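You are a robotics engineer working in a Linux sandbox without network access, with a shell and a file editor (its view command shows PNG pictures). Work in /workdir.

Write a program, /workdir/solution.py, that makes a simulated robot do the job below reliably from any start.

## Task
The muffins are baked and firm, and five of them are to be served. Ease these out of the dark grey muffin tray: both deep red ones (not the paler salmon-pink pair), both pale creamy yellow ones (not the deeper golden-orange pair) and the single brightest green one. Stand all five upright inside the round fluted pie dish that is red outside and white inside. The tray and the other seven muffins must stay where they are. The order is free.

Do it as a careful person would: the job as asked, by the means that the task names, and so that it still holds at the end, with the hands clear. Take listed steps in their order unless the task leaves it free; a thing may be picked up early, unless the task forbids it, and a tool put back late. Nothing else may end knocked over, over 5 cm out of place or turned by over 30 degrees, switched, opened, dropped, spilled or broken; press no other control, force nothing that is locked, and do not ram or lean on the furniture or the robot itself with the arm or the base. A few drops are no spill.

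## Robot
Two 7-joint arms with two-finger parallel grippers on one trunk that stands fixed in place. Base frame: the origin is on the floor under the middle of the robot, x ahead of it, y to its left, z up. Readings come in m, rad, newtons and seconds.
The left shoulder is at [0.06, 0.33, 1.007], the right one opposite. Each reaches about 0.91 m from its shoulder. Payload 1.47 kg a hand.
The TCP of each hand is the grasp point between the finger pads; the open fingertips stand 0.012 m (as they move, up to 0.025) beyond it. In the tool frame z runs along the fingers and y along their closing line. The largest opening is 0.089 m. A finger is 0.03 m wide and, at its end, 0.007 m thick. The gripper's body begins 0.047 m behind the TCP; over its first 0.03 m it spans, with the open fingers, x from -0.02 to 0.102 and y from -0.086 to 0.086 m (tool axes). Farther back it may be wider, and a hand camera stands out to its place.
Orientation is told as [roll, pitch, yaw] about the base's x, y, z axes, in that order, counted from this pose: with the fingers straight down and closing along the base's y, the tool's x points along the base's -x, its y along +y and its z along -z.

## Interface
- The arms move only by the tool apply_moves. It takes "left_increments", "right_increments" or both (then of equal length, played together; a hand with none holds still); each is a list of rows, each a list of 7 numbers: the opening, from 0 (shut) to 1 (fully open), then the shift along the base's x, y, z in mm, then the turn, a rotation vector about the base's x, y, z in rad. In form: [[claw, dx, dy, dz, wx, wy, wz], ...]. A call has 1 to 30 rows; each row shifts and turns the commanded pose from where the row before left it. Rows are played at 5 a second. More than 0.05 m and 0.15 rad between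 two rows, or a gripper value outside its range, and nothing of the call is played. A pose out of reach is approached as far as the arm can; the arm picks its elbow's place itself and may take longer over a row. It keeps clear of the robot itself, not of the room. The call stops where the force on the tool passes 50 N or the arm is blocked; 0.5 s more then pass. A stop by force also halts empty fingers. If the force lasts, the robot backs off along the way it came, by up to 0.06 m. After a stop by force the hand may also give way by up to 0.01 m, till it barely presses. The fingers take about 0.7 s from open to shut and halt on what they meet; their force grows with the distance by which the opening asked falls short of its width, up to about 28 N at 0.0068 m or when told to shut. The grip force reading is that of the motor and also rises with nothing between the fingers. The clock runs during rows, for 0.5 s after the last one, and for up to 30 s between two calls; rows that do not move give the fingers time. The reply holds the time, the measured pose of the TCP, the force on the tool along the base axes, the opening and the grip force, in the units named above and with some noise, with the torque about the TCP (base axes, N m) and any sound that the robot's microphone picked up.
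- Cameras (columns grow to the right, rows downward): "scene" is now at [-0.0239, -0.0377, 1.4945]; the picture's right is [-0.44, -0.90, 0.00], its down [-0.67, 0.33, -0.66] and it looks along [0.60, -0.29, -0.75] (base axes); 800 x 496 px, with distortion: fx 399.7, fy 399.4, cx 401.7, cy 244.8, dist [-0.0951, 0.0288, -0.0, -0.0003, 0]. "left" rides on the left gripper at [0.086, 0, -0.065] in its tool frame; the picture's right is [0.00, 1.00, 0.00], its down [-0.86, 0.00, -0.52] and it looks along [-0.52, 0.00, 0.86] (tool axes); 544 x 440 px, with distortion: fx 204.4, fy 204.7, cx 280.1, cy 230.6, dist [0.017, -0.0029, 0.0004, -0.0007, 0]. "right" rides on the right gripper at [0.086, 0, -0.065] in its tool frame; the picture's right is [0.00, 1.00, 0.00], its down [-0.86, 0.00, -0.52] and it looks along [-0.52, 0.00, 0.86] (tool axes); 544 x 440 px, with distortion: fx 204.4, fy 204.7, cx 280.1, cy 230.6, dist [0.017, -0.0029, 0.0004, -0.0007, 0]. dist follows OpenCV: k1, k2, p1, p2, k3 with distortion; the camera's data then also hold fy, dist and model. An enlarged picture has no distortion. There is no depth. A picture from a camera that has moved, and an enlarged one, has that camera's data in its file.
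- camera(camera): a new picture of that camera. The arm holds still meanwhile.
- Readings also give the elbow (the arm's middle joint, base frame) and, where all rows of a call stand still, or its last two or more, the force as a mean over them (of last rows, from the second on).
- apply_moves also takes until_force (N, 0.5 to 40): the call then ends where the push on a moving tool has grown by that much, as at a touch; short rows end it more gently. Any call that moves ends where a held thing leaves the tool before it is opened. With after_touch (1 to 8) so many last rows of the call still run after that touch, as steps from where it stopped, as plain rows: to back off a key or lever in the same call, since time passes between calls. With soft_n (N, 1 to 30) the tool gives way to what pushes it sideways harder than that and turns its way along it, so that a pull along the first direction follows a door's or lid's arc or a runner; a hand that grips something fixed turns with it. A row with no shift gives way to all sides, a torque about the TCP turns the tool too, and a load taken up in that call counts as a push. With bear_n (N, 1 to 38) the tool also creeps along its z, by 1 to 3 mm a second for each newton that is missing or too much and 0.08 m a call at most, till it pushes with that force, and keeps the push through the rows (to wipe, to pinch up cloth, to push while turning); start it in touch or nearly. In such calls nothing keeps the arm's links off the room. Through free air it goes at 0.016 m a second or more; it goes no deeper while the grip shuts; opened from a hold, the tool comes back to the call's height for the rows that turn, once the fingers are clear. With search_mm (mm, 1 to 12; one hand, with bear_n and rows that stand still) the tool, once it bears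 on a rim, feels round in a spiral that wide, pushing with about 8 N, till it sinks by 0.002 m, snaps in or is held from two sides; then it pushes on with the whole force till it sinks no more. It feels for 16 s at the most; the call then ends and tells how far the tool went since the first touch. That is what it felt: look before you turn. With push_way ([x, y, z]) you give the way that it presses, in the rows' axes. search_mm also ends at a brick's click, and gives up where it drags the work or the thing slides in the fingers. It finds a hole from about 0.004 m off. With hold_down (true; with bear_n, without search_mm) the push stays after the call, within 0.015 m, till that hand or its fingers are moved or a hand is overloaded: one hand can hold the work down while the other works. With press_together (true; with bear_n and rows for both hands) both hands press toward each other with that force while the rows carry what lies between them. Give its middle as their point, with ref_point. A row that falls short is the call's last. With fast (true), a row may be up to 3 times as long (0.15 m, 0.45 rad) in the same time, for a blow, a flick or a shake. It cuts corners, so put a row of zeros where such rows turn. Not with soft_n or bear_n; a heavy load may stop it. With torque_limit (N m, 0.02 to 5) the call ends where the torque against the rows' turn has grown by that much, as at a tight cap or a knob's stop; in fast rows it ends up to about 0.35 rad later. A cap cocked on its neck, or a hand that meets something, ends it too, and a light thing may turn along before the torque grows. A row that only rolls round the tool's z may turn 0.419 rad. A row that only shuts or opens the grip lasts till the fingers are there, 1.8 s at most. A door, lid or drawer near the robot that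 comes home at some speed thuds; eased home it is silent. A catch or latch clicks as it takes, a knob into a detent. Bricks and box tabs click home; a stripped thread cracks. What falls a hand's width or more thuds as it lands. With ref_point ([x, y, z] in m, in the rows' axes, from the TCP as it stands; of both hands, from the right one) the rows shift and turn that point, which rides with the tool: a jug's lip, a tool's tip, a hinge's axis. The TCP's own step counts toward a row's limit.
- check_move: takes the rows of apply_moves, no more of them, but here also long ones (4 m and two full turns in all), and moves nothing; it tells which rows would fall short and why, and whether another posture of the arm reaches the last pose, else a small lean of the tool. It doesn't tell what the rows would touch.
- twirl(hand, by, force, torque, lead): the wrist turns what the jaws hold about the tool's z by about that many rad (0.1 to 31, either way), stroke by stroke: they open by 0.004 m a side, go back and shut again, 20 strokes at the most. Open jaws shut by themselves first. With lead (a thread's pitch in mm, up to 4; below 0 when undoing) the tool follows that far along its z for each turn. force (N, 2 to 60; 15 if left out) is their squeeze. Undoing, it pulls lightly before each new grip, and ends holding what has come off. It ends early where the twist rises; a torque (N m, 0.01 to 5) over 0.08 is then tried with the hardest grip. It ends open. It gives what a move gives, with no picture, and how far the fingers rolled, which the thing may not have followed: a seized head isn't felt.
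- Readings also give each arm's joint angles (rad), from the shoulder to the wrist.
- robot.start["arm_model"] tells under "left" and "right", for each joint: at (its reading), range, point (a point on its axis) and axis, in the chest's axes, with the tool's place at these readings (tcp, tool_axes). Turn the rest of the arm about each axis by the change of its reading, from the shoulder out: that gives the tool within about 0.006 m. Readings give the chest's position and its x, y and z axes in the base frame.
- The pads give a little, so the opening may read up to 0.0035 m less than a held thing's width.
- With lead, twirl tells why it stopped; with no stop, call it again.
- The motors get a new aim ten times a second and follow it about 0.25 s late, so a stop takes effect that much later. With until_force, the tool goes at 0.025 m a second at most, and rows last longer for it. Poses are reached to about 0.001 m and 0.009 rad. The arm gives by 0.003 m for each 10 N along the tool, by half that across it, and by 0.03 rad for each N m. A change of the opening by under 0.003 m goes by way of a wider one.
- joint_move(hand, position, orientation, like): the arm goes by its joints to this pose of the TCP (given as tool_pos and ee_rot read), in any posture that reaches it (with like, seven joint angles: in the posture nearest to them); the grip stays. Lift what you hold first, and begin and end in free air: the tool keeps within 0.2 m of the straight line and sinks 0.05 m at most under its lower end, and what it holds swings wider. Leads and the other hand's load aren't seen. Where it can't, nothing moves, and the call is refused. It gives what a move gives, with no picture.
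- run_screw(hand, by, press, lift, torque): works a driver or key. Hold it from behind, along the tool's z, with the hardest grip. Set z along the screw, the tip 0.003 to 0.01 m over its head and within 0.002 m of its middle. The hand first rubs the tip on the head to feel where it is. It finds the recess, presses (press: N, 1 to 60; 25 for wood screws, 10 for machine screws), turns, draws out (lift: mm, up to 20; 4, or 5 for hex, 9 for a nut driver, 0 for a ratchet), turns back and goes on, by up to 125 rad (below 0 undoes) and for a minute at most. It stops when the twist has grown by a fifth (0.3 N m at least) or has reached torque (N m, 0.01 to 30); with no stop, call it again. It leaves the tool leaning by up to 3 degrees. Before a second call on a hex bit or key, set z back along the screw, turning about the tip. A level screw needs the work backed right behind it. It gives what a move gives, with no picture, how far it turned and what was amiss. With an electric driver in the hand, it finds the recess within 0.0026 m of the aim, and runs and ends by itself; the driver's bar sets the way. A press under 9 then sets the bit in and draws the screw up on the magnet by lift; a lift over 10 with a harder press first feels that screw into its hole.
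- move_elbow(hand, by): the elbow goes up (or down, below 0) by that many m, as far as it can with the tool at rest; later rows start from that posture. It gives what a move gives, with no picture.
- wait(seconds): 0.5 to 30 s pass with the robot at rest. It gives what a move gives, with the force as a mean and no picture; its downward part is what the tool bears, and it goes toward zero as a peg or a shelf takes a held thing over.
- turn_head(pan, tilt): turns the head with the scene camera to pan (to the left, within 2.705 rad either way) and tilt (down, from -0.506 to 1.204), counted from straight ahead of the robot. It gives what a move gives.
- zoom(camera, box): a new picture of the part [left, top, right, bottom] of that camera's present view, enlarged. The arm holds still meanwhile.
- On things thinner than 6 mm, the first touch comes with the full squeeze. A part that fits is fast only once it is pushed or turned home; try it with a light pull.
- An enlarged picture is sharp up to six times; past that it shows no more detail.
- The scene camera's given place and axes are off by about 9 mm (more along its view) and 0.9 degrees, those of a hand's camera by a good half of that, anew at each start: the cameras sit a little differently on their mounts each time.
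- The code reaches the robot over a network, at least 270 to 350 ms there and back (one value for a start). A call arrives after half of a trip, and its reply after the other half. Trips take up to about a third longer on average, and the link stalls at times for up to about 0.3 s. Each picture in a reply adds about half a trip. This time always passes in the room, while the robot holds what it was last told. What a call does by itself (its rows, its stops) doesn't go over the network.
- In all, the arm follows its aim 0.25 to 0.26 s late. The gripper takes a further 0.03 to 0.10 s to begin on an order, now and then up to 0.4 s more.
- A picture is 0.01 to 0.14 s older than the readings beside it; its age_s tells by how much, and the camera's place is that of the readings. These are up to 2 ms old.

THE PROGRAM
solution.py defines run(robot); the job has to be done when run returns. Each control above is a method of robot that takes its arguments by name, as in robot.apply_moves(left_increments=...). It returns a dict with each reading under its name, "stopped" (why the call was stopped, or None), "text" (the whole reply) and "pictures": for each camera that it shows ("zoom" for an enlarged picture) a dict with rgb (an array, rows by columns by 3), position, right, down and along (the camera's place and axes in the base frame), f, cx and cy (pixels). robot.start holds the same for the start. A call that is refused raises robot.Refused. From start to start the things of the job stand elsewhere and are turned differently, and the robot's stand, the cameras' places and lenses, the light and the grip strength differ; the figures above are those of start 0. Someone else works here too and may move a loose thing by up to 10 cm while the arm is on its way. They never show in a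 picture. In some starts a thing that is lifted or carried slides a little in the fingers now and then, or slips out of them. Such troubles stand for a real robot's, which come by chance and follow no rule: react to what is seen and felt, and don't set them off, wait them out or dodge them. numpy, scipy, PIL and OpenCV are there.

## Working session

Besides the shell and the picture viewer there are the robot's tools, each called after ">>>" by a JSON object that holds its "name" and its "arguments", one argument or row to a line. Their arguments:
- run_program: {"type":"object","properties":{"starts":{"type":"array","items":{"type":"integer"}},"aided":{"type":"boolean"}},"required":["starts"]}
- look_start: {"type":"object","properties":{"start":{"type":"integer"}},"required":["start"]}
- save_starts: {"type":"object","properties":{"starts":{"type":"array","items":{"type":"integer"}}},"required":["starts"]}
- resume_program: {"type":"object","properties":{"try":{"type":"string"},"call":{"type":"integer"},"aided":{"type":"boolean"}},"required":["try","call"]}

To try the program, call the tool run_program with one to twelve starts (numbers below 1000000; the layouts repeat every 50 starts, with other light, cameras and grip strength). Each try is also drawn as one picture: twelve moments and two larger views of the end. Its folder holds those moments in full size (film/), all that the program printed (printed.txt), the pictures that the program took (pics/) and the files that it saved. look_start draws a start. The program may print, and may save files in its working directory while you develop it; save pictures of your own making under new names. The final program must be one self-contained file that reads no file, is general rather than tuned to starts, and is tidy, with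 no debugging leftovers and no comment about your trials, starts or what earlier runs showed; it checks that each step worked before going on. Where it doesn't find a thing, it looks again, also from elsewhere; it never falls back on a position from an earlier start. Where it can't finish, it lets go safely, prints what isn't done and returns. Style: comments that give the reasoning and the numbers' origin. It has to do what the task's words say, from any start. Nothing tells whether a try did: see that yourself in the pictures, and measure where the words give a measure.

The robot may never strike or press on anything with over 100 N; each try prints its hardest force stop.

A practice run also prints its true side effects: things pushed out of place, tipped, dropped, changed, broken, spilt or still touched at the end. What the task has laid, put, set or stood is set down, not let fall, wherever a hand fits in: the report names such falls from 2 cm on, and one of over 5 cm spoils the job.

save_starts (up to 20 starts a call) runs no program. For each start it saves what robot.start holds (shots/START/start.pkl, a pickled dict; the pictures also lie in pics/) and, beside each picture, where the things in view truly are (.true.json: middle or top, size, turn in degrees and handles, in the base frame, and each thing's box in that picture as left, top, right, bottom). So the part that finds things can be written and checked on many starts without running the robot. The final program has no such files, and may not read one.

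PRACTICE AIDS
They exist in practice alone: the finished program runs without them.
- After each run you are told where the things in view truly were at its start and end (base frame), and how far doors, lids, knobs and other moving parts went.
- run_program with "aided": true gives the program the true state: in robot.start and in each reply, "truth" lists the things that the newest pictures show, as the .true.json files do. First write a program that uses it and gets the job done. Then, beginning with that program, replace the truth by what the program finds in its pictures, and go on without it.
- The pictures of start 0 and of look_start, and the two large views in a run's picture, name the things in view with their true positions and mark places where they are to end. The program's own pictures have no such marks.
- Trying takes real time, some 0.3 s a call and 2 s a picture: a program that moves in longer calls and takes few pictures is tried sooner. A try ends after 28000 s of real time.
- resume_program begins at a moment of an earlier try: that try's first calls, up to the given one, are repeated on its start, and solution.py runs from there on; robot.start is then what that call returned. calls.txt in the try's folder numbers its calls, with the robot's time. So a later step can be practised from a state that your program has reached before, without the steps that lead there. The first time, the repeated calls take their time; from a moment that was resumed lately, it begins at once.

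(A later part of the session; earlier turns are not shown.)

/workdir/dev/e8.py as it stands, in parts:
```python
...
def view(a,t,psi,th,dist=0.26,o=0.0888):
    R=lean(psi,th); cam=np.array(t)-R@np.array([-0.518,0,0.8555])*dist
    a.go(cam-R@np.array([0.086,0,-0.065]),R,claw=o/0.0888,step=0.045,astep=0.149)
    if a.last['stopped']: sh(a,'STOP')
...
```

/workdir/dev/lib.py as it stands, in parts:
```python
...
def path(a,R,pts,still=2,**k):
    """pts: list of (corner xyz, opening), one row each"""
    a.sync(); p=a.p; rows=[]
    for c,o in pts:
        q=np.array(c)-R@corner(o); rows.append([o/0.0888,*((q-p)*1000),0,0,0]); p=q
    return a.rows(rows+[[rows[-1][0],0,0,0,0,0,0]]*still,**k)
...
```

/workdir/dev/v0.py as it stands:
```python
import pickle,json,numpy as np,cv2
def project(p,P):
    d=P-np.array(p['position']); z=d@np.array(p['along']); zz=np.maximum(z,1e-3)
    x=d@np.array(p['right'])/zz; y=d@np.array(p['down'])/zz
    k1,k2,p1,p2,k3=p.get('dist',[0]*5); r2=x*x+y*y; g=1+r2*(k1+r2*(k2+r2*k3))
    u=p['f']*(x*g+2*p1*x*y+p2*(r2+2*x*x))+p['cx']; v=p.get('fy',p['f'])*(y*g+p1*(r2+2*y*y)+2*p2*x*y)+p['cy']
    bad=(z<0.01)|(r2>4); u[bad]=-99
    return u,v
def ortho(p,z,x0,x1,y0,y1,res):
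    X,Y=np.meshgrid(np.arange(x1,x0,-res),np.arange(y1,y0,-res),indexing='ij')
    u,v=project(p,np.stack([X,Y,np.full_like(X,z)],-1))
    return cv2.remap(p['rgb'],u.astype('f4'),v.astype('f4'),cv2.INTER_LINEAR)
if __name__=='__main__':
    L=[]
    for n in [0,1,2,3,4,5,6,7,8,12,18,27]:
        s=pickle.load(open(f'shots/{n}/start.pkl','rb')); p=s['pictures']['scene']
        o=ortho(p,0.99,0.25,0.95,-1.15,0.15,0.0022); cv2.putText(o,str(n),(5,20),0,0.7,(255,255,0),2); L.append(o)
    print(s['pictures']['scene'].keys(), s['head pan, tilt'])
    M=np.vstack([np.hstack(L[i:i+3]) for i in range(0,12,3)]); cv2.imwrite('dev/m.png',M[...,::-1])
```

View /workdir/dev/m.png

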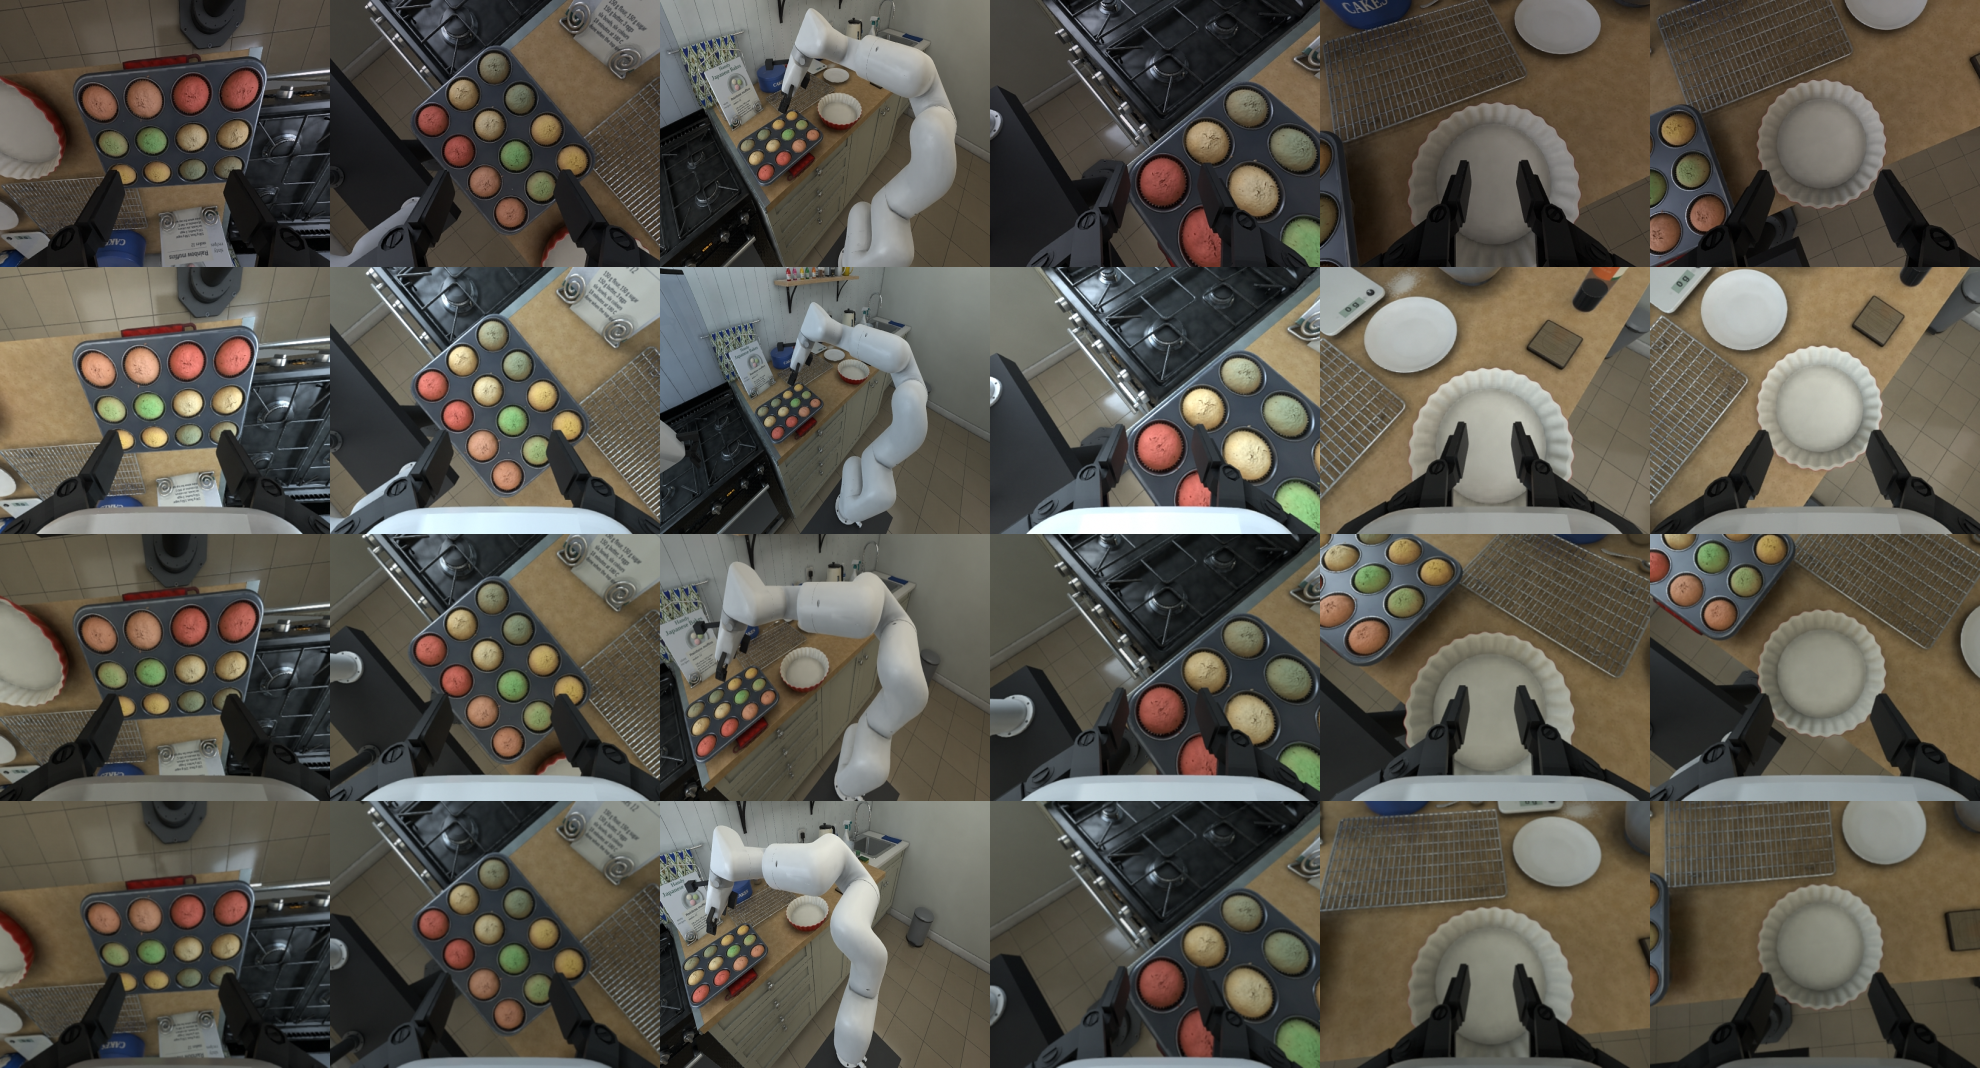

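```bash
cd /workdir && cat > dev/v2.py <<'E'
import sys; sys.path.insert(0,'dev')
from v0 import *
rows=[]
for n in [0,7]:
    L=pickle.load(open(f'runs/011_start{n}/log.pkl','rb'))
    tin=[t for t in L[0]['truth'] if t['name']=='muffin tin'][0]['centre']
    ims=[ortho(d['pictures']['right'],0.997,tin[0]-0.14,tin[0]+0.14,tin[1]-0.18,tin[1]+0.18,0.00058) for d in L if d['tag'] in('v0','v2','hover1')]
    rows.append(np.hstack(ims))
cv2.imwrite('dev/m.png',np.vstack(rows)[...,::-1])
E
python dev/v2.py
```

```text
(no output)
```

View /workdir/dev/m.png

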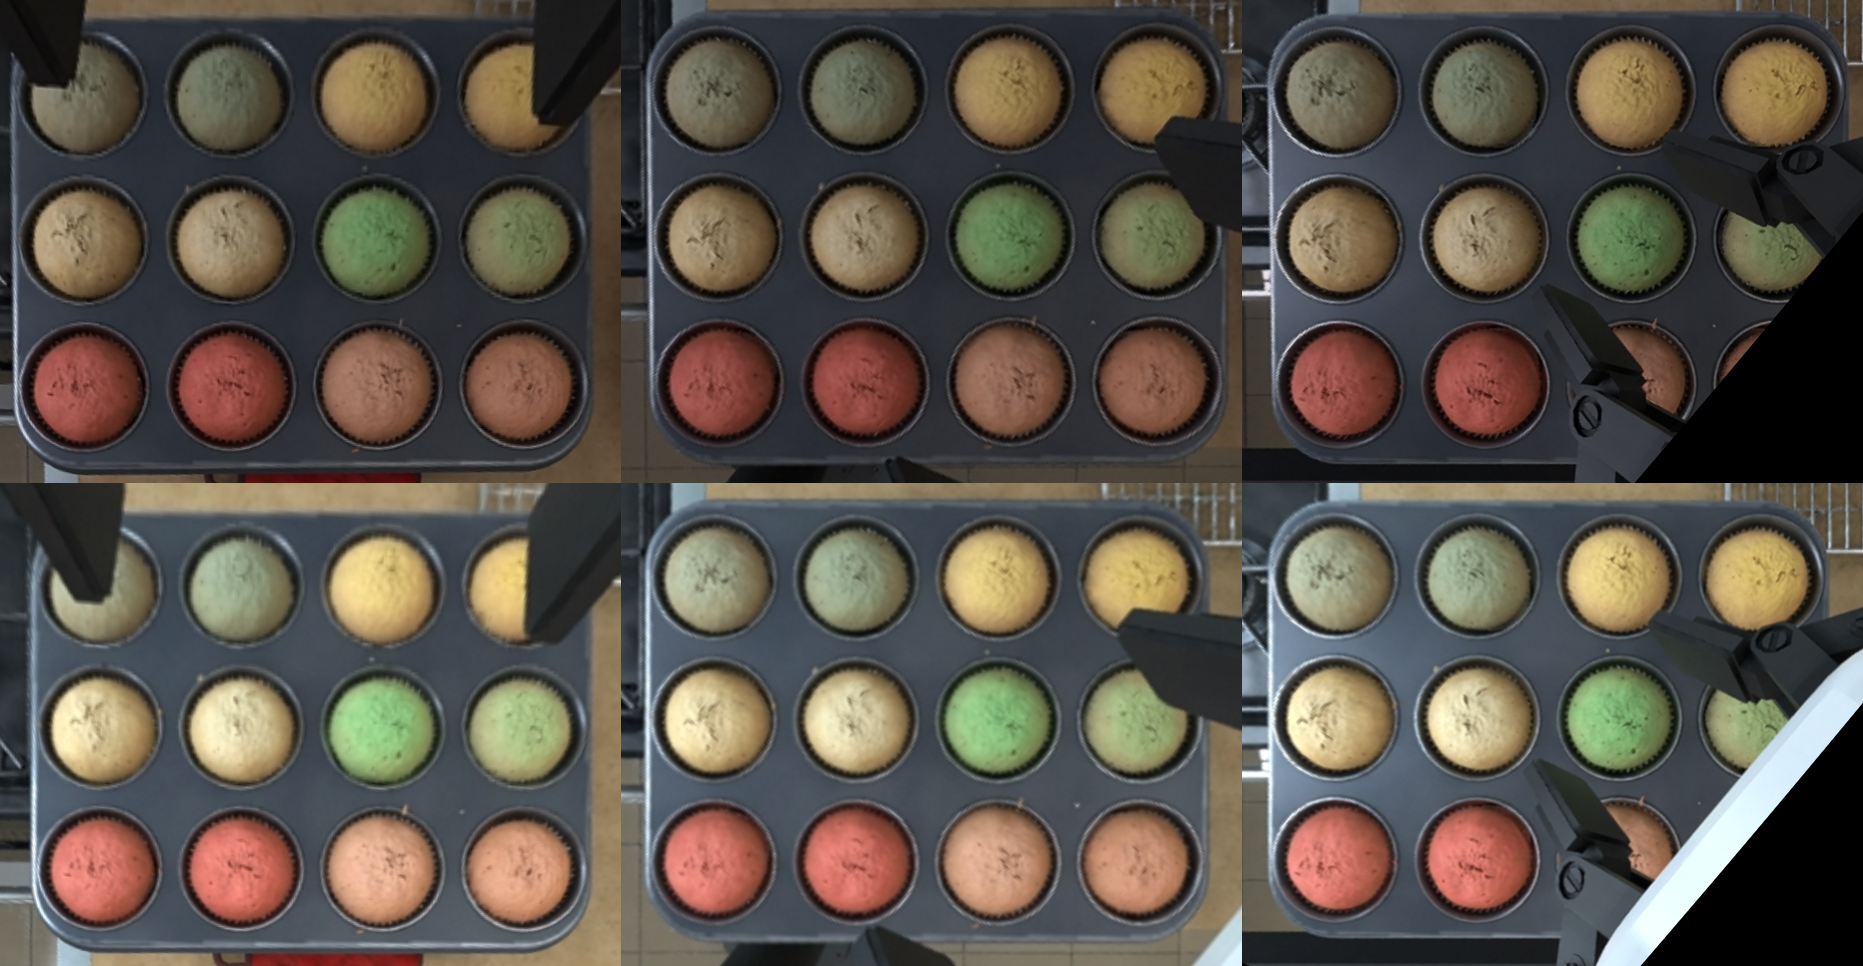

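```bash
cd /workdir && cat > dev/p1.py <<'E'
import cv2
import numpy as np
from scipy.ndimage import gaussian_filter1d, maximum_filter
from scipy.optimize import least_squares
from scipy.spatial.transform import Rotation

PITCH = 0.0835
MUFFIN_R = 0.029
DISH_R = 0.1235
DISH_DEPTH = 0.038
FULL_OPEN = 0.0888
CAMERA_AT = np.array([0.086, 0.0, -0.065])
CAMERA_AXES = np.array([[0.0, 1.0, 0.0], [-0.8555, 0.0, -0.5178], [-0.5178, 0.0, 0.8555]])


def reach(opening):
    return np.interp(opening, [0.0, 0.0443, 0.0532, 0.0619, 0.071, 0.0801, 0.0888],
                     [0.0243, 0.0236, 0.0225, 0.0207, 0.0185, 0.0159, 0.0124])


def xyz(place, z):
    place = np.asarray(place)
    return np.stack([place.real, place.imag, np.broadcast_to(z, place.shape)], -1)


def ring(count):
    return np.exp(2j * np.pi * np.arange(count) / count)


class View:
    def __init__(self, picture, mount=np.zeros(6), opening=None):
        self.picture = picture
        self.lens = np.array([[picture["f"], 0, picture["cx"]],
                              [0, picture.get("fy", picture["f"]), picture["cy"]], [0, 0, 1.0]])
        self.dist = np.array(picture.get("dist", np.zeros(5)), float)
        self.rgb = np.asarray(picture["rgb"], np.float32) + 4.0
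        self.correct(mount)
        if opening is not None:
            self.rgb[self._gripper(opening, mount)] = np.nan

    def correct(self, mount):
        axes = np.array([self.picture[k] for k in ("right", "down", "along")], float)
        self.origin = np.array(self.picture["position"], float) + mount[:3] @ axes
        self.axes = Rotation.from_rotvec(mount[3:]).as_matrix() @ axes

    def _image_of(self, local):
        depth = np.maximum(local[..., 2], 1e-6)
        x, y = local[..., 0] / depth, local[..., 1] / depth
        r2 = np.minimum(x * x + y * y, 4.0)
        k1, k2, p1, p2, k3 = self.dist
        gain = 1 + r2 * (k1 + r2 * (k2 + r2 * k3))
        u = self.lens[0, 0] * (x * gain + 2 * p1 * x * y + p2 * (r2 + 2 * x * x)) + self.lens[0, 2]
        v = self.lens[1, 1] * (y * gain + p1 * (r2 + 2 * y * y) + 2 * p2 * x * y) + self.lens[1, 2]
        return np.where((r2 < 4.0)[..., None], np.stack([u, v], -1), -99.0)

    def _gripper(self, opening, mount):
        mask = np.zeros(self.rgb.shape[:2], np.uint8)
        turn = Rotation.from_rotvec(mount[3:]).as_matrix()
        inner, tip = opening / 2, reach(opening)
        finger = [(inner, tip), (inner + 0.007, tip), (inner, tip - 0.04), (inner + 0.02, tip - 0.035)]
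        link = [(inner + 0.003, tip - 0.04), (inner + 0.022, tip - 0.035), (inner + 0.045, tip - 0.062), (inner - 0.002, -0.047)]
        for side in (-1, 1):
            for part in (finger, link):
                corners = np.array([(x, side * y, z) for y, z in part for x in (-0.015, 0.015)])
                local = ((corners - CAMERA_AT) @ CAMERA_AXES.T - mount[:3]) @ turn.T
                cv2.fillConvexPoly(mask, cv2.convexHull(self._image_of(local).astype(np.int32)), 1)
        mask[int(self.lens[1, 2] + 0.75 * self.lens[1, 1]):] = 1
        return cv2.dilate(mask, np.ones((7, 7), np.uint8)) > 0

    def pixels(self, place, z):
        return self._image_of((xyz(place, z) - self.origin) @ self.axes.T)

    def colours(self, place, z):
        uv = self.pixels(np.atleast_2d(place), z).astype(np.float32)
        return cv2.remap(self.rgb, uv, None, cv2.INTER_LINEAR, borderValue=(np.nan,) * 3).reshape(np.shape(place) + (3,))

    def shifted(self, place, z, new_z):
        foot = complex(*self.origin[:2])
        return foot + (place - foot) * (self.origin[2] - new_z) / (self.origin[2] - z)


def grid(middle, half, step):
    steps = np.arange(-half, half + step / 2, step)
    return middle + steps[:, None] + 1j * steps[None, :]


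def around(image, radius, step, count):
    """The image as read at `count` points on a circle round each of its pixels."""
    pad = int(radius / step) + 2
    padded = np.pad(image, pad, constant_values=np.nan)
    rows, cols = image.shape
    offsets = ring(count) * radius / step + pad * (1 + 1j)
    return np.stack([padded[i:i + rows, j:j + cols]
                     for i, j in zip(np.rint(offsets.real).astype(int), np.rint(offsets.imag).astype(int))])


def peaks(score, size, least, most):
    score = np.nan_to_num(score, nan=-np.inf)
    found = np.argwhere((score == maximum_filter(score, size)) & (score > least))
    return sorted(map(tuple, found), key=lambda at: -score[at])[:most]


def warmth(rgb):
    return rgb[..., :2].max(-1) - rgb[..., 2]


def spots_on_dark(view, middle, half, z):
    step = 0.003
    places = grid(middle, half, step)
    rgb = cv2.blur(view.colours(places, z), (3, 3))
    warm = np.maximum(warmth(rgb), 0)
    inside = around(warm, 0.015, step, 8)
    outside = np.nan_to_num(around(warm, 0.040, step, 16))
    score = (inside.min(0) - np.sort(outside, 0)[-3]) / np.nanmedian(view.rgb)
    score = cv2.GaussianBlur(np.nan_to_num(np.maximum(score, 0)), (0, 0), 1.5)
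    return np.array([places[at] for at in peaks(score, 15, 0.02, 30)])


def fit_circle(points, centre, radius, slack):
    """Robust circle through edge points: centre, radius and which points lie on it."""
    def errors(c):
        return np.abs(points - complex(c[0], c[1])) - c[2]
    c = least_squares(errors, [centre.real, centre.imag, radius], loss="cauchy", f_scale=slack / 2, x_scale=slack).x
    return complex(c[0], c[1]), c[2], np.abs(errors(c)) < slack


def outline(view, centre, z, feature, radius, spans, slack, least, rays=48):
    for span in spans:
        radii = radius + np.linspace(-span, span, 41)
        profile = feature(view.colours(centre + ring(rays)[:, None] * radii, z))
        seen = np.isfinite(profile).all(1)
        if seen.sum() < rays / 4:
            return None
        fall = -gaussian_filter1d(profile[seen], 0.7 * slack / (radii[1] - radii[0]), axis=1, order=1, mode="nearest")
        at = fall.argmax(1)
        good = (at > 0) & (at < len(radii) - 1) & (np.maximum(fall, 0).sum(1) > least)
        if good.sum() < rays / 4:
            return None
        points = centre + ring(rays)[seen][good] * radii[at[good]]
        centre, radius, on = fit_circle(points, centre, radius, slack)
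    return centre, radius, on.sum() / rays, seen.mean()
E
cat > dev/t1.py <<'E'
import sys,pickle,time; sys.path.insert(0,'dev')
from p1 import *
ims=[]
for n,tags in [(0,['v0','hover0','dishlow']),(7,['v2','hover1','dishlow']),(12,['v1','hover1','dishlow'])]:
    L=pickle.load(open(f'runs/011_start{n}/log.pkl','rb'))
    for d in L:
        if d['tag'] in tags:
            p=d['pictures']['right']; v=View(p,opening=d['right_opening']); im=np.clip(p['rgb']*1.6,0,255).astype('u1')
            m=np.isnan(v.rgb[...,0]).astype('u1'); cs,_=cv2.findContours(m,cv2.RETR_LIST,cv2.CHAIN_APPROX_NONE); cv2.drawContours(im,cs,-1,(255,0,255),1)
            t=time.time(); S=spots_on_dark(v,0.5-0.3j,0.45,0.997); print(len(S),time.time()-t)
            for s in S: cv2.circle(im,tuple(v.pixels(s,0.997).astype(int)),3,(0,0,255),-1)
            ims.append(im)
cv2.imwrite('dev/m.png',np.vstack([np.hstack(ims[i:i+3]) for i in range(0,9,3)])[...,::-1])
E
python dev/t1.py
```

```text
0 0.22359395027160645
0 0.22969675064086914
0 0.23081254959106445
0 0.31439828872680664
0 0.1727147102355957
0 0.20547938346862793
0 0.1672837734222412
0 0.31239843368530273
0 0.15986013412475586
```

View /workdir/dev/m.png

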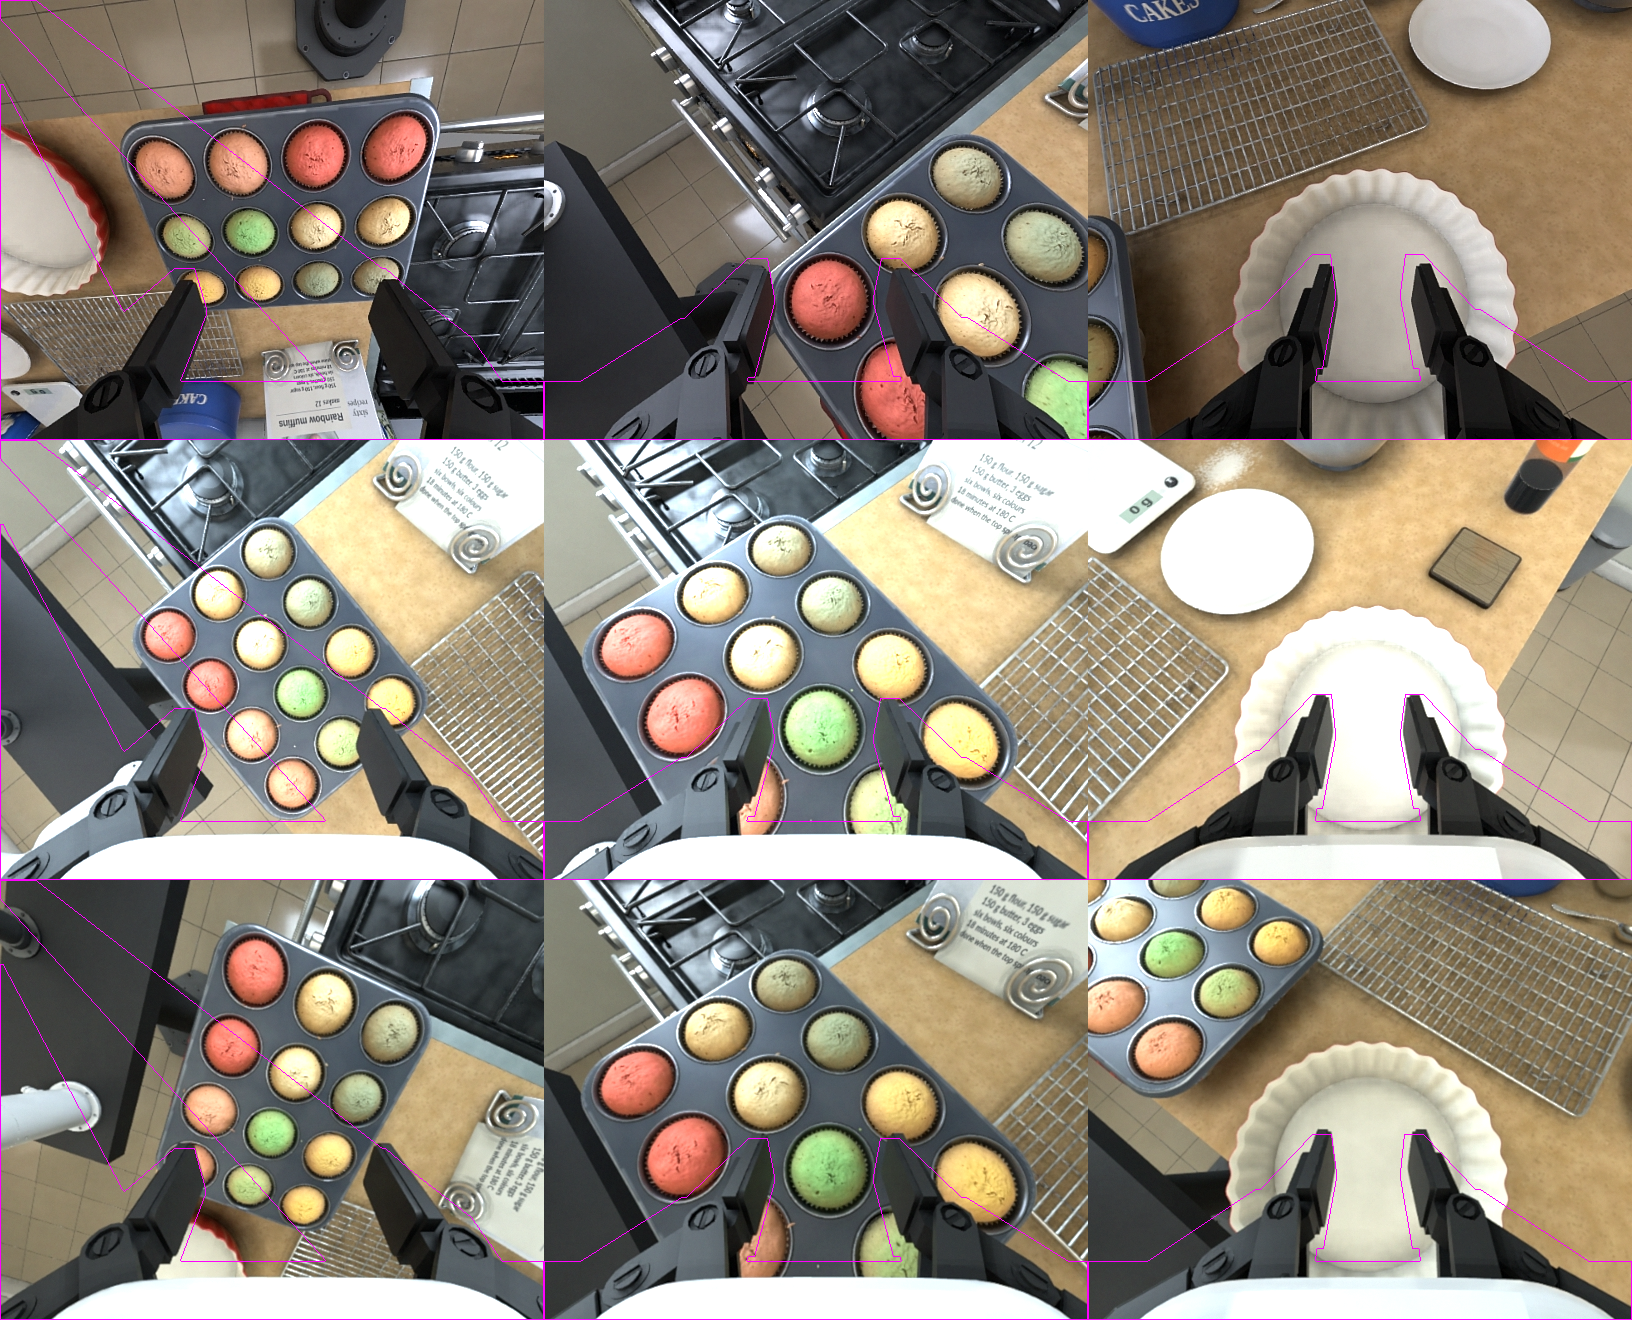

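```bash
cd /workdir && python - <<'E'
s=open('dev/p1.py').read()
s=s.replace("cv2.fillConvexPoly(mask, cv2.convexHull(self._image_of(local).astype(np.int32)), 1)","image = (local / local[:, 2:]) @ self.lens[:2].T\n                cv2.fillConvexPoly(mask, cv2.convexHull(image.astype(np.int32)), 1)")
s=s.replace("rgb = cv2.blur(view.colours(places, z), (3, 3))","rgb = cv2.GaussianBlur(view.colours(places, z), (3, 3), 0)")
s=s.replace("(inner + 0.02, tip - 0.035)]","(inner + 0.016, tip - 0.035)]").replace("(inner + 0.022, tip - 0.035), (inner + 0.045, tip - 0.062)","(inner + 0.018, tip - 0.035), (inner + 0.04, tip - 0.068)")
s+='''

CELLS = np.array([complex(i - 1.5, j - 1) for j in range(3) for i in range(4)])


def fit_lattice(spots):
    """Best 4 x 3 lattice through the spots: (spots on it, middle, step along the long side)."""
    best = (0, 0.0, None, None)
    for origin in spots:
        for step in spots - origin:
            if not 0.75 * PITCH < abs(step) < 1.3 * PITCH:
                continue
            start = origin
            for _ in range(2):
                cell = (spots - start) / step
                index = np.rint(cell)
                on = (np.abs(cell - index) < 0.2) & (np.abs(index) < 3.7)
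                if on.sum() < 4:
                    break
                step, start = np.polyfit(index[on], spots[on], 1)
            else:
                middles = np.array([complex(i - 1.5, j - 1) for i in range(4) for j in range(3)])
                misses = np.abs(cell[:, None, None] - middles[:, None] - CELLS).min(0)
                counts = (misses < 0.2).sum(1)
                k = counts.argmax()
                fit = (counts[k], -np.minimum(misses[k], 0.2).sum(), start + middles[k] * step, step)
                best = max(best, fit, key=lambda f: f[:2])
    return best[0], best[2], best[3]
'''
open('dev/p1.py','w').write(s)
E
python dev/t1.py | tr '\n' ' '; cat > dev/t2.py <<'E'
import sys,pickle,time,json; sys.path.insert(0,'dev')
from p1 import *
for n in range(40):
    s=pickle.load(open(f'shots/{n}/start.pkl','rb')); T=json.load(open(f'shots/{n}/pics/000_scene.true.json'))['things']
    tin=[t for t in T if t['name']=='muffin tin'][0]['centre']; out=[]
    for cam in ['scene','right','left']:
        v=View(s['pictures'][cam],opening=None if cam=='scene' else s[cam+'_opening'])
        t=time.time(); S=spots_on_dark(v,0.55-0.2j,0.6,1.0); c,m,st=fit_lattice(S)
        if c: 
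            z=v.origin[2]-(v.origin[2]-1.0)*PITCH/abs(st); m=v.shifted(m,1.0,z)
            out.append('%s %2d/%2d err %3.0f z %.3f'%(cam,c,len(S),abs(m-complex(*tin[:2]))*1000,z))
        else: out.append('%s 0/%d'%(cam,len(S)))
    print(n,' | '.join(out),'%.1f'%(time.time()-t))
E
python dev/t2.py
```

```text
10 0.13750839233398438 5 0.12860822677612305 1 0.16083669662475586 14 0.18399572372436523 9 0.13720083236694336 0 0.1253952980041504 12 0.16193509101867676 9 0.13535332679748535 8 0.14772582054138184 0 scene 11/13 err  12 z 0.989 | right  9/12 err  10 z 0.997 | left  7/ 7 err  82 z 0.994 0.2
 ** On entry to DLASCL parameter number  4 had an illegal value
 ** On entry to DLASCL parameter number  4 had an illegal value
 ** On entry to ZLASCL parameter number  4 had an illegal value
 ** On entry to ZLASCL parameter number  4 had an illegal value
 ** On entry to DLASCL parameter number  5 had an illegal value
 ** On entry to ZLASCL parameter number  4 had an illegal value
numpy/lib/_polynomial_impl.py:674: RuntimeWarning: divide by zero encountered in divide
  lhs /= scale
numpy/lib/_polynomial_impl.py:674: RuntimeWarning: invalid value encountered in divide
  lhs /= scale
Traceback (most recent call last):
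  File "/workdir/dev/t2.py", line 8, in <module>
    t=time.time(); S=spots_on_dark(v,0.55-0.2j,0.6,1.0); c,m,st=fit_lattice(S)
                                                                ~~~~~~~~~~~^^^
  File "/workdir/dev/p1.py", line 162, in fit_lattice
    step, start = np.polyfit(index[on], spots[on], 1)
                  ~~~~~~~~~~^^^^^^^^^^^^^^^^^^^^^^^^^
numpy.linalg.LinAlgError: SVD did not converge in Linear Least Squares
```

```bash
cd /workdir && python - <<'E'
s=open('dev/p1.py').read()
a=s.index("def peaks("); b=s.index("def warmth")
s=s[:a]+'''def peaks(places, score, apart, least, most):
    score = np.nan_to_num(score, nan=-np.inf)
    found = []
    while len(found) < most and score.max() > least:
        found.append(places.flat[score.argmax()])
        score[np.abs(places - found[-1]) < apart] = -np.inf
    return np.array(found, complex)


def similarity(source, target):
    """Least-squares factor and offset with target = factor * source + offset."""
    spread = source - source.mean()
    factor = np.vdot(spread, target - target.mean()) / np.vdot(spread, spread).real
    return factor, target.mean() - factor * source.mean()


'''+s[b:]
s=s.replace("return np.array([places[at] for at in peaks(score, 15, 0.02, 30)])","return peaks(places, score, 0.045, 0.02, 24)")
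s=s.replace("step, start = np.polyfit(index[on], spots[on], 1)","step, start = similarity(index[on], spots[on])")
s=s.replace(", maximum_filter","")
open('dev/p1.py','w').write(s)
E
python dev/t2.py
```

```text
0 scene 11/13 err  12 z 0.989 | right  9/12 err  10 z 0.997 | left  7/ 7 err  82 z 0.994 0.3
1 scene 11/13 err   6 z 0.977 | right  8/11 err   2 z 0.996 | left 10/11 err   6 z 0.987 0.3
2 scene 10/13 err  19 z 1.009 | right  7/10 err   5 z 0.989 | left  8/10 err  50 z 0.994 0.3
3 scene 11/14 err   2 z 1.007 | right  9/ 9 err   4 z 0.986 | left  6/ 7 err  52 z 0.991 0.2
4 scene 12/14 err   8 z 0.995 | right 11/12 err   4 z 0.994 | left  5/ 6 err 141 z 0.997 0.3
5 scene 10/12 err   4 z 0.981 | right  9/11 err   1 z 0.996 | left  9/11 err   6 z 0.996 0.3
6 scene 12/15 err   5 z 1.005 | right  9/11 err   8 z 0.989 | left  8/12 err  11 z 1.006 0.3
7 scene  9/11 err   7 z 0.968 | right  9/12 err   6 z 0.987 | left  5/ 5 err  54 z 0.995 0.2
8 scene 11/13 err  10 z 0.983 | right 10/13 err   6 z 0.985 | left  9/10 err   8 z 0.987 0.2
9 scene 12/16 err   5 z 1.001 | right 11/13 err   3 z 0.989 | left  7/ 8 err  55 z 0.984 0.2
10 scene 12/15 err  25 z 0.983 | right  9/12 err   3 z 1.005 | left  6/ 6 err   5 z 1.004 0.2
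11 scene 12/13 err  14 z 1.010 | right 11/12 err  10 z 0.997 | left  6/ 6 err  63 z 1.000 0.3
12 scene 12/18 err   9 z 1.006 | right 10/15 err   7 z 0.992 | left 10/12 err   9 z 0.997 0.3
13 scene 11/13 err  18 z 0.997 | right  8/12 err   3 z 0.996 | left 10/12 err  12 z 0.990 0.3
14 scene 12/14 err  24 z 0.968 | right 11/13 err   8 z 1.009 | left  6/ 7 err  25 z 0.981 0.2
15 scene  9/11 err   8 z 1.006 | right  9/11 err   5 z 0.995 | left  9/10 err   3 z 1.005 0.3
16 scene 12/18 err  22 z 1.005 | right  9/11 err   4 z 1.001 | left 10/12 err   9 z 0.991 0.3
17 scene 12/14 err   8 z 1.012 | right  9/12 err   5 z 0.989 | left  9/11 err   6 z 0.999 0.3
18 scene 10/12 err   5 z 1.015 | right  9/10 err   5 z 1.003 | left  9/11 err  10 z 0.999 0.3
19 scene 11/14 err  19 z 0.991 | right 11/12 err   3 z 1.004 | left  7/ 7 err  62 z 1.006 0.2
20 scene 10/12 err  18 z 0.990 | right  9/12 err   6 z 0.990 | left 0/3 0.2
21 scene 11/12 err  27 z 0.981 | right  9/11 err  11 z 0.998 | left  9/10 err  12 z 0.995 0.3
22 scene 10/13 err   8 z 0.980 | right  9/10 err   7 z 1.001 | left 10/11 err   1 z 0.986 0.3
23 scene 12/16 err  10 z 1.011 | right 10/12 err   5 z 0.995 | left  9/12 err   3 z 0.993 0.3
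24 scene 10/13 err   8 z 1.000 | right  9/11 err  12 z 0.992 | left  7/10 err   3 z 0.993 0.3
25 scene 10/13 err  19 z 0.994 | right  9/10 err   5 z 0.988 | left  8/10 err   7 z 0.992 0.3
26 scene 12/15 err   3 z 1.007 | right  9/12 err  11 z 1.003 | left  9/11 err   4 z 0.992 0.3
27 scene  7/ 9 err   2 z 1.006 | right 10/13 err   7 z 0.999 | left  5/ 5 err  98 z 0.982 0.2
28 scene  8/ 9 err   4 z 0.998 | right  8/ 9 err   3 z 0.993 | left  4/ 5 err  65 z 0.997 0.2
29 scene 11/13 err  11 z 0.999 | right  9/ 9 err  10 z 1.005 | left  7/11 err  59 z 1.003 0.3
30 scene 12/15 err   6 z 0.980 | right 11/14 err   4 z 0.999 | left  8/ 9 err  48 z 0.988 0.3
31 scene 12/16 err  24 z 0.988 | right 10/12 err   8 z 1.004 | left  5/ 5 err   6 z 0.992 0.2
32 scene 12/15 err  22 z 0.992 | right  9/12 err   8 z 0.987 | left  7/ 8 err  82 z 0.999 0.3
33 scene  8/10 err  11 z 0.975 | right  9/10 err   4 z 1.009 | left  9/12 err   4 z 0.990 0.3
34 scene 12/14 err  14 z 0.995 | right 10/12 err   8 z 1.004 | left  7/ 8 err  48 z 0.984 0.2
35 scene 12/15 err   4 z 0.992 | right 11/13 err   7 z 0.999 | left 10/11 err   5 z 0.994 0.3
36 scene 12/17 err  13 z 0.994 | right 11/15 err   8 z 0.989 | left 0/1 0.2
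37 scene 11/13 err   8 z 0.990 | right  9/11 err   3 z 0.996 | left  7/ 7 err  55 z 0.986 0.3
38 scene 11/13 err  16 z 0.989 | right 10/14 err   3 z 0.995 | left 10/12 err   6 z 0.992 0.3
39 scene 12/14 err  16 z 0.987 | right 11/12 err   3 z 0.998 | left  4/ 5 err 135 z 0.989 0.2
```

```bash
cd /workdir && cat >> dev/p1.py <<'E'


def brightness(rgb):
    return np.log(rgb.max(-1))


def muffin_in_cup(view, guess, z, feature=brightness):
    found = outline(view, guess, z, feature, MUFFIN_R, (0.009, 0.004), 0.0012, 0.0)
    if found and found[2] > 0.6 and abs(found[1] - MUFFIN_R) < 0.004:
        return found


def adjust(views, sightings, places, z):
    """Camera mount, muffin places and their height from sightings (view, muffin, pixel)."""
    def unpack(q):
        return q[:6], q[7::2] + 1j * q[8::2], q[6]

    def errors(q):
        mount, places, z = unpack(q)
        misses = [mount / ([0.005] * 3 + [0.009] * 3), np.abs(places - first) / 0.05]
        for view, (which, pixels) in zip(views, sightings):
            view.correct(mount)
            misses.append((view.pixels(places[which], z) - pixels).ravel() / 0.5)
        return np.concatenate(misses)
    first = places
    q = np.concatenate([np.zeros(6), [z], np.column_stack([places.real, places.imag]).ravel()])
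    fit = least_squares(errors, q, loss="soft_l1", f_scale=2.0, x_scale=0.001)
    return *unpack(fit.x), np.sqrt(np.mean(errors(fit.x)[6 + len(places):] ** 2)) * 0.5
E
cat > dev/t3.py <<'E'
import sys,pickle,time,json; sys.path.insert(0,'dev')
from p1 import *
STARTS=[0,2,5,7,8,12,18,21,27,33]
def truths(L):
    T={}
    for d in L:
        for t in d['truth']:
            if t['name'].endswith('muffin'): T[tuple(np.round(np.array(t['centre'][:2])/0.02+0.13))]=t
    U=[]
    for t in T.values():
        if all(np.linalg.norm(np.array(t['centre'])-u['centre'])>0.02 for u in U): U.append(t)
    return U
def calib(L,tags,feat):
    D=[d for d in L if d['tag'] in tags]
    V=[View(d['pictures']['right'],opening=d['right_opening']) for d in D]
    tin=complex(*[t for t in L[0]['truth'] if t['name']=='muffin tin'][0]['centre'][:2])
    z=1.0; c,m,st=fit_lattice(spots_on_dark(V[2],tin,0.25,z)); places=m+st*CELLS; mount=np.zeros(6)
    for it in range(2):
        S=[];R=[]
        for v in V:
            g=places.copy()
            if it==0:
                sp=spots_on_dark(v,tin,0.25,z); k=np.abs(sp[:,None]-places).argmin(0); g=np.where(np.abs(sp[k]-places)<0.03,sp[k],places)
            f=[muffin_in_cup(v,p,z,feat) for p in g]; w=[i for i in range(12) if f[i]]; R+=[f[i][1] for i in w]
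            S.append((w,v.pixels(np.array([f[i][0] for i in w]),z)))
        mount,places,z,rms=adjust(V,S,places,z)
    return mount,places,z,rms,S,np.mean(R)
if __name__=='__main__':
  for nm,feat in [('log',brightness),('lin',lambda c:c.max(-1)),('sqrt',lambda c:np.sqrt(c.max(-1))),('warm',warmth)]:
    for tags in [('v0','v1','v2'),('v0','v1','v2','hover1')]:
        E=[]
        for n in STARTS:
            L=pickle.load(open(f'runs/011_start{n}/log.pkl','rb')); U=truths(L); TP=np.array([complex(*u['centre'][:2]) for u in U])
            t=time.time(); mount,places,z,rms,S,r=calib(L,tags,feat); t=time.time()-t
            e=places-TP[np.abs(TP[:,None]-places).argmin(0)]
            h=[]
            for d in L:
                if d['tag'] in('hover0','hover1'):
                    v=View(d['pictures']['right'],mount,d['right_opening']); k=np.abs(TP-complex(*v.origin[:2])).argmin(); f=muffin_in_cup(v,TP[k],z,feat); q=(f[0]-TP[k])*np.exp(-1j*np.radians(50)); h+=[q.real*1000,q.imag*1000]
            E.append([e.mean().real*1000,e.mean().imag*1000,np.abs(e-e.mean()).max()*1000,(z-0.997)*1000,rms,r*1000,sum(len(s[0]) for s in S),t]+h)
        E=np.array(E); print(nm,len(tags),'mean',np.round(E.mean(0),2),'\n      std',np.round(E.std(0),2))
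E
python dev/t3.py
```

```text
log 3 mean [ 0.06  0.2   3.31 -1.04  0.08 31.12 32.9   1.69 -1.03 -0.11  0.08 -0.51] 
      std [0.77 0.58 1.61 1.59 0.01 0.66 1.22 0.15 1.44 0.89 1.45 0.83]
log 4 mean [ 0.21  0.22  1.24 -1.61  0.12 31.15 41.8   2.17 -0.94  0.07  0.52 -0.36] 
      std [0.46 0.52 0.2  0.41 0.02 0.05 0.98 0.13 0.66 0.63 0.74 0.57]
lin 3 mean [ 0.17  0.3   2.96 -2.15  0.09 30.6  33.2   2.09 -0.94 -0.23  0.22 -0.6 ] 
      std [0.5  0.54 1.46 0.79 0.01 0.59 0.6  0.21 1.48 0.69 1.32 0.67]
lin 4 mean [ 1.600e-01  2.700e-01  1.280e+00 -2.100e+00  1.200e-01  3.049e+01
  4.160e+01  2.430e+00 -7.500e-01  2.000e-02  5.400e-01 -3.400e-01] 
      std [0.46 0.53 0.42 0.37 0.01 0.05 0.92 0.11 0.63 0.64 0.54 0.58]
sqrt 3 mean [ 0.11  0.23  3.15 -1.51  0.09 30.86 33.2   1.89 -1.03 -0.16  0.1  -0.57] 
      std [0.63 0.56 1.5  1.1  0.01 0.63 0.75 0.12 1.45 0.8  1.39 0.75]
sqrt 4 mean [ 0.19  0.23  1.12 -1.82  0.12 30.85 41.8   2.22 -1.02  0.07  0.45 -0.33] 
      std [0.46 0.53 0.29 0.37 0.02 0.06 0.87 0.11 0.63 0.62 0.67 0.58]
warm 3 mean [ 2.800e-01  5.600e-01  3.370e+00 -3.950e+00  1.000e-01  3.098e+01
  3.300e+01  1.890e+00 -6.000e-01  2.000e-02  2.400e-01 -3.800e-01] 
      std [0.7  0.59 1.63 2.81 0.01 0.53 1.26 0.14 1.61 0.78 1.47 0.8 ]
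warm 4 mean [-0.08  0.38  1.39 -2.45  0.13 30.75 41.7   2.48 -0.49  0.47  0.35  0.09] 
      std [0.46 0.52 0.25 0.43 0.02 0.15 1.1  0.12 0.56 0.48 0.57 0.45]
```

```bash
cd /workdir && cat > dev/t4.py <<'E'
import sys; sys.path.insert(0,'dev')
from t3 import *
import matplotlib; 
E
python -c "import matplotlib" ; cat > dev/t4.py <<'E'
import sys; sys.path.insert(0,'dev')
from t3 import *
CAL={}
order=['red','pink','orange','yellow','olive','pale','bright']
acc={}
for n in STARTS:
    L=pickle.load(open(f'runs/011_start{n}/log.pkl','rb')); U=truths(L); TP=np.array([complex(*u['centre'][:2]) for u in U])
    mount,places,z,rms,S,r=calib(L,('v0','v1','v2','hover1'),brightness); CAL[n]=(mount,z)
    F=[]
    for d in L:
        if d['tag'] in('v0','v1','v2','hover0','hover1'):
            v=View(d['pictures']['right'],mount,d['right_opening'])
            disc=(ring(16)[:,None]*np.array([0.007,0.012,0.016,0.02])).ravel()
            c=v.colours(TP[:,None]+disc,z+0.006); ok=np.isfinite(c).all(-1).mean(1)>0.6
            f=np.nanmedian(np.log(c[...,1:]/c[...,:1]),1); f[~ok]=np.nan; F.append(f)
    F=np.array(F); m=np.nanmedian(F[:3],0); dev=np.nanmax(np.abs(F-m),(0,1))
    names=[u['name'].split()[0] for u in U]
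    print(n,' '.join('%s %.2f/%.2f'%(names[i][:2],*m[i]) for i in np.argsort(m[:,0])),'dev',np.round(dev,2))
pickle.dump(CAL,open('dev/cal.pkl','wb'))
E
python -W ignore dev/t4.py
```

```text
0 re -0.66/-0.76 re -0.63/-0.72 pi -0.38/-0.60 pi -0.33/-0.51 or -0.20/-0.73 or -0.17/-0.63 ye -0.14/-0.41 ye -0.10/-0.31 ol -0.02/-0.19 ol 0.04/-0.15 pa 0.07/-0.31 br 0.27/-0.16 dev [0.01 0.03]
2 re -0.63/-0.75 re -0.59/-0.71 pi -0.35/-0.58 pi -0.29/-0.49 or -0.16/-0.71 or -0.14/-0.61 ye -0.10/-0.39 ye -0.06/-0.30 ol 0.02/-0.17 ol 0.08/-0.12 pa 0.11/-0.28 br 0.32/-0.14 dev [0.01 0.02]
5 re -0.69/-0.82 re -0.64/-0.77 pi -0.40/-0.65 pi -0.35/-0.56 or -0.22/-0.78 or -0.19/-0.68 ye -0.15/-0.46 ye -0.11/-0.37 ol -0.03/-0.24 ol 0.02/-0.20 pa 0.05/-0.35 br 0.26/-0.21 dev [0.01 0.03]
7 re -0.59/-0.69 re -0.55/-0.65 pi -0.31/-0.52 pi -0.26/-0.44 or -0.14/-0.66 or -0.12/-0.56 ye -0.09/-0.34 ye -0.05/-0.26 ol 0.03/-0.15 ol 0.09/-0.10 pa 0.11/-0.25 br 0.31/-0.12 dev [0.01 0.02]
8 re -0.62/-0.77 re -0.59/-0.73 pi -0.34/-0.59 pi -0.29/-0.51 or -0.16/-0.73 or -0.14/-0.63 ye -0.10/-0.41 ye -0.06/-0.32 ol 0.02/-0.20 ol 0.08/-0.14 pa 0.11/-0.31 br 0.31/-0.16 dev [0.01 0.02]
12 re -0.62/-0.77 re -0.59/-0.72 pi -0.34/-0.59 pi -0.29/-0.51 or -0.16/-0.73 or -0.14/-0.64 ye -0.10/-0.41 ye -0.06/-0.32 ol 0.02/-0.20 ol 0.08/-0.15 pa 0.11/-0.31 br 0.30/-0.17 dev [0.01 0.02]
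18 re -0.67/-0.80 re -0.64/-0.76 pi -0.39/-0.63 pi -0.34/-0.55 or -0.21/-0.76 or -0.19/-0.67 ye -0.15/-0.45 ye -0.11/-0.35 ol -0.03/-0.24 ol 0.03/-0.18 pa 0.06/-0.34 br 0.26/-0.19 dev [0.01 0.03]
21 re -0.60/-0.72 re -0.57/-0.68 pi -0.32/-0.54 pi -0.27/-0.47 or -0.14/-0.69 or -0.12/-0.59 ye -0.07/-0.36 ye -0.04/-0.28 ol 0.04/-0.15 ol 0.10/-0.10 pa 0.13/-0.26 br 0.33/-0.12 dev [0.01 0.02]
27 re -0.62/-0.76 re -0.59/-0.71 pi -0.34/-0.58 pi -0.28/-0.51 or -0.15/-0.73 or -0.13/-0.63 ye -0.09/-0.40 ye -0.06/-0.31 ol 0.03/-0.18 ol 0.09/-0.14 pa 0.11/-0.30 br 0.32/-0.15 dev [0.01 0.03]
33 re -0.62/-0.73 re -0.59/-0.70 pi -0.34/-0.56 pi -0.29/-0.48 or -0.15/-0.70 or -0.13/-0.60 ye -0.09/-0.38 ye -0.05/-0.29 ol 0.03/-0.17 ol 0.09/-0.12 pa 0.11/-0.27 br 0.32/-0.13 dev [0.01 0.02]Traceback (most recent call last):
  File "<string>", line 1, in <module>
    import matplotlib
ModuleNotFoundError: No module named 'matplotlib'
```

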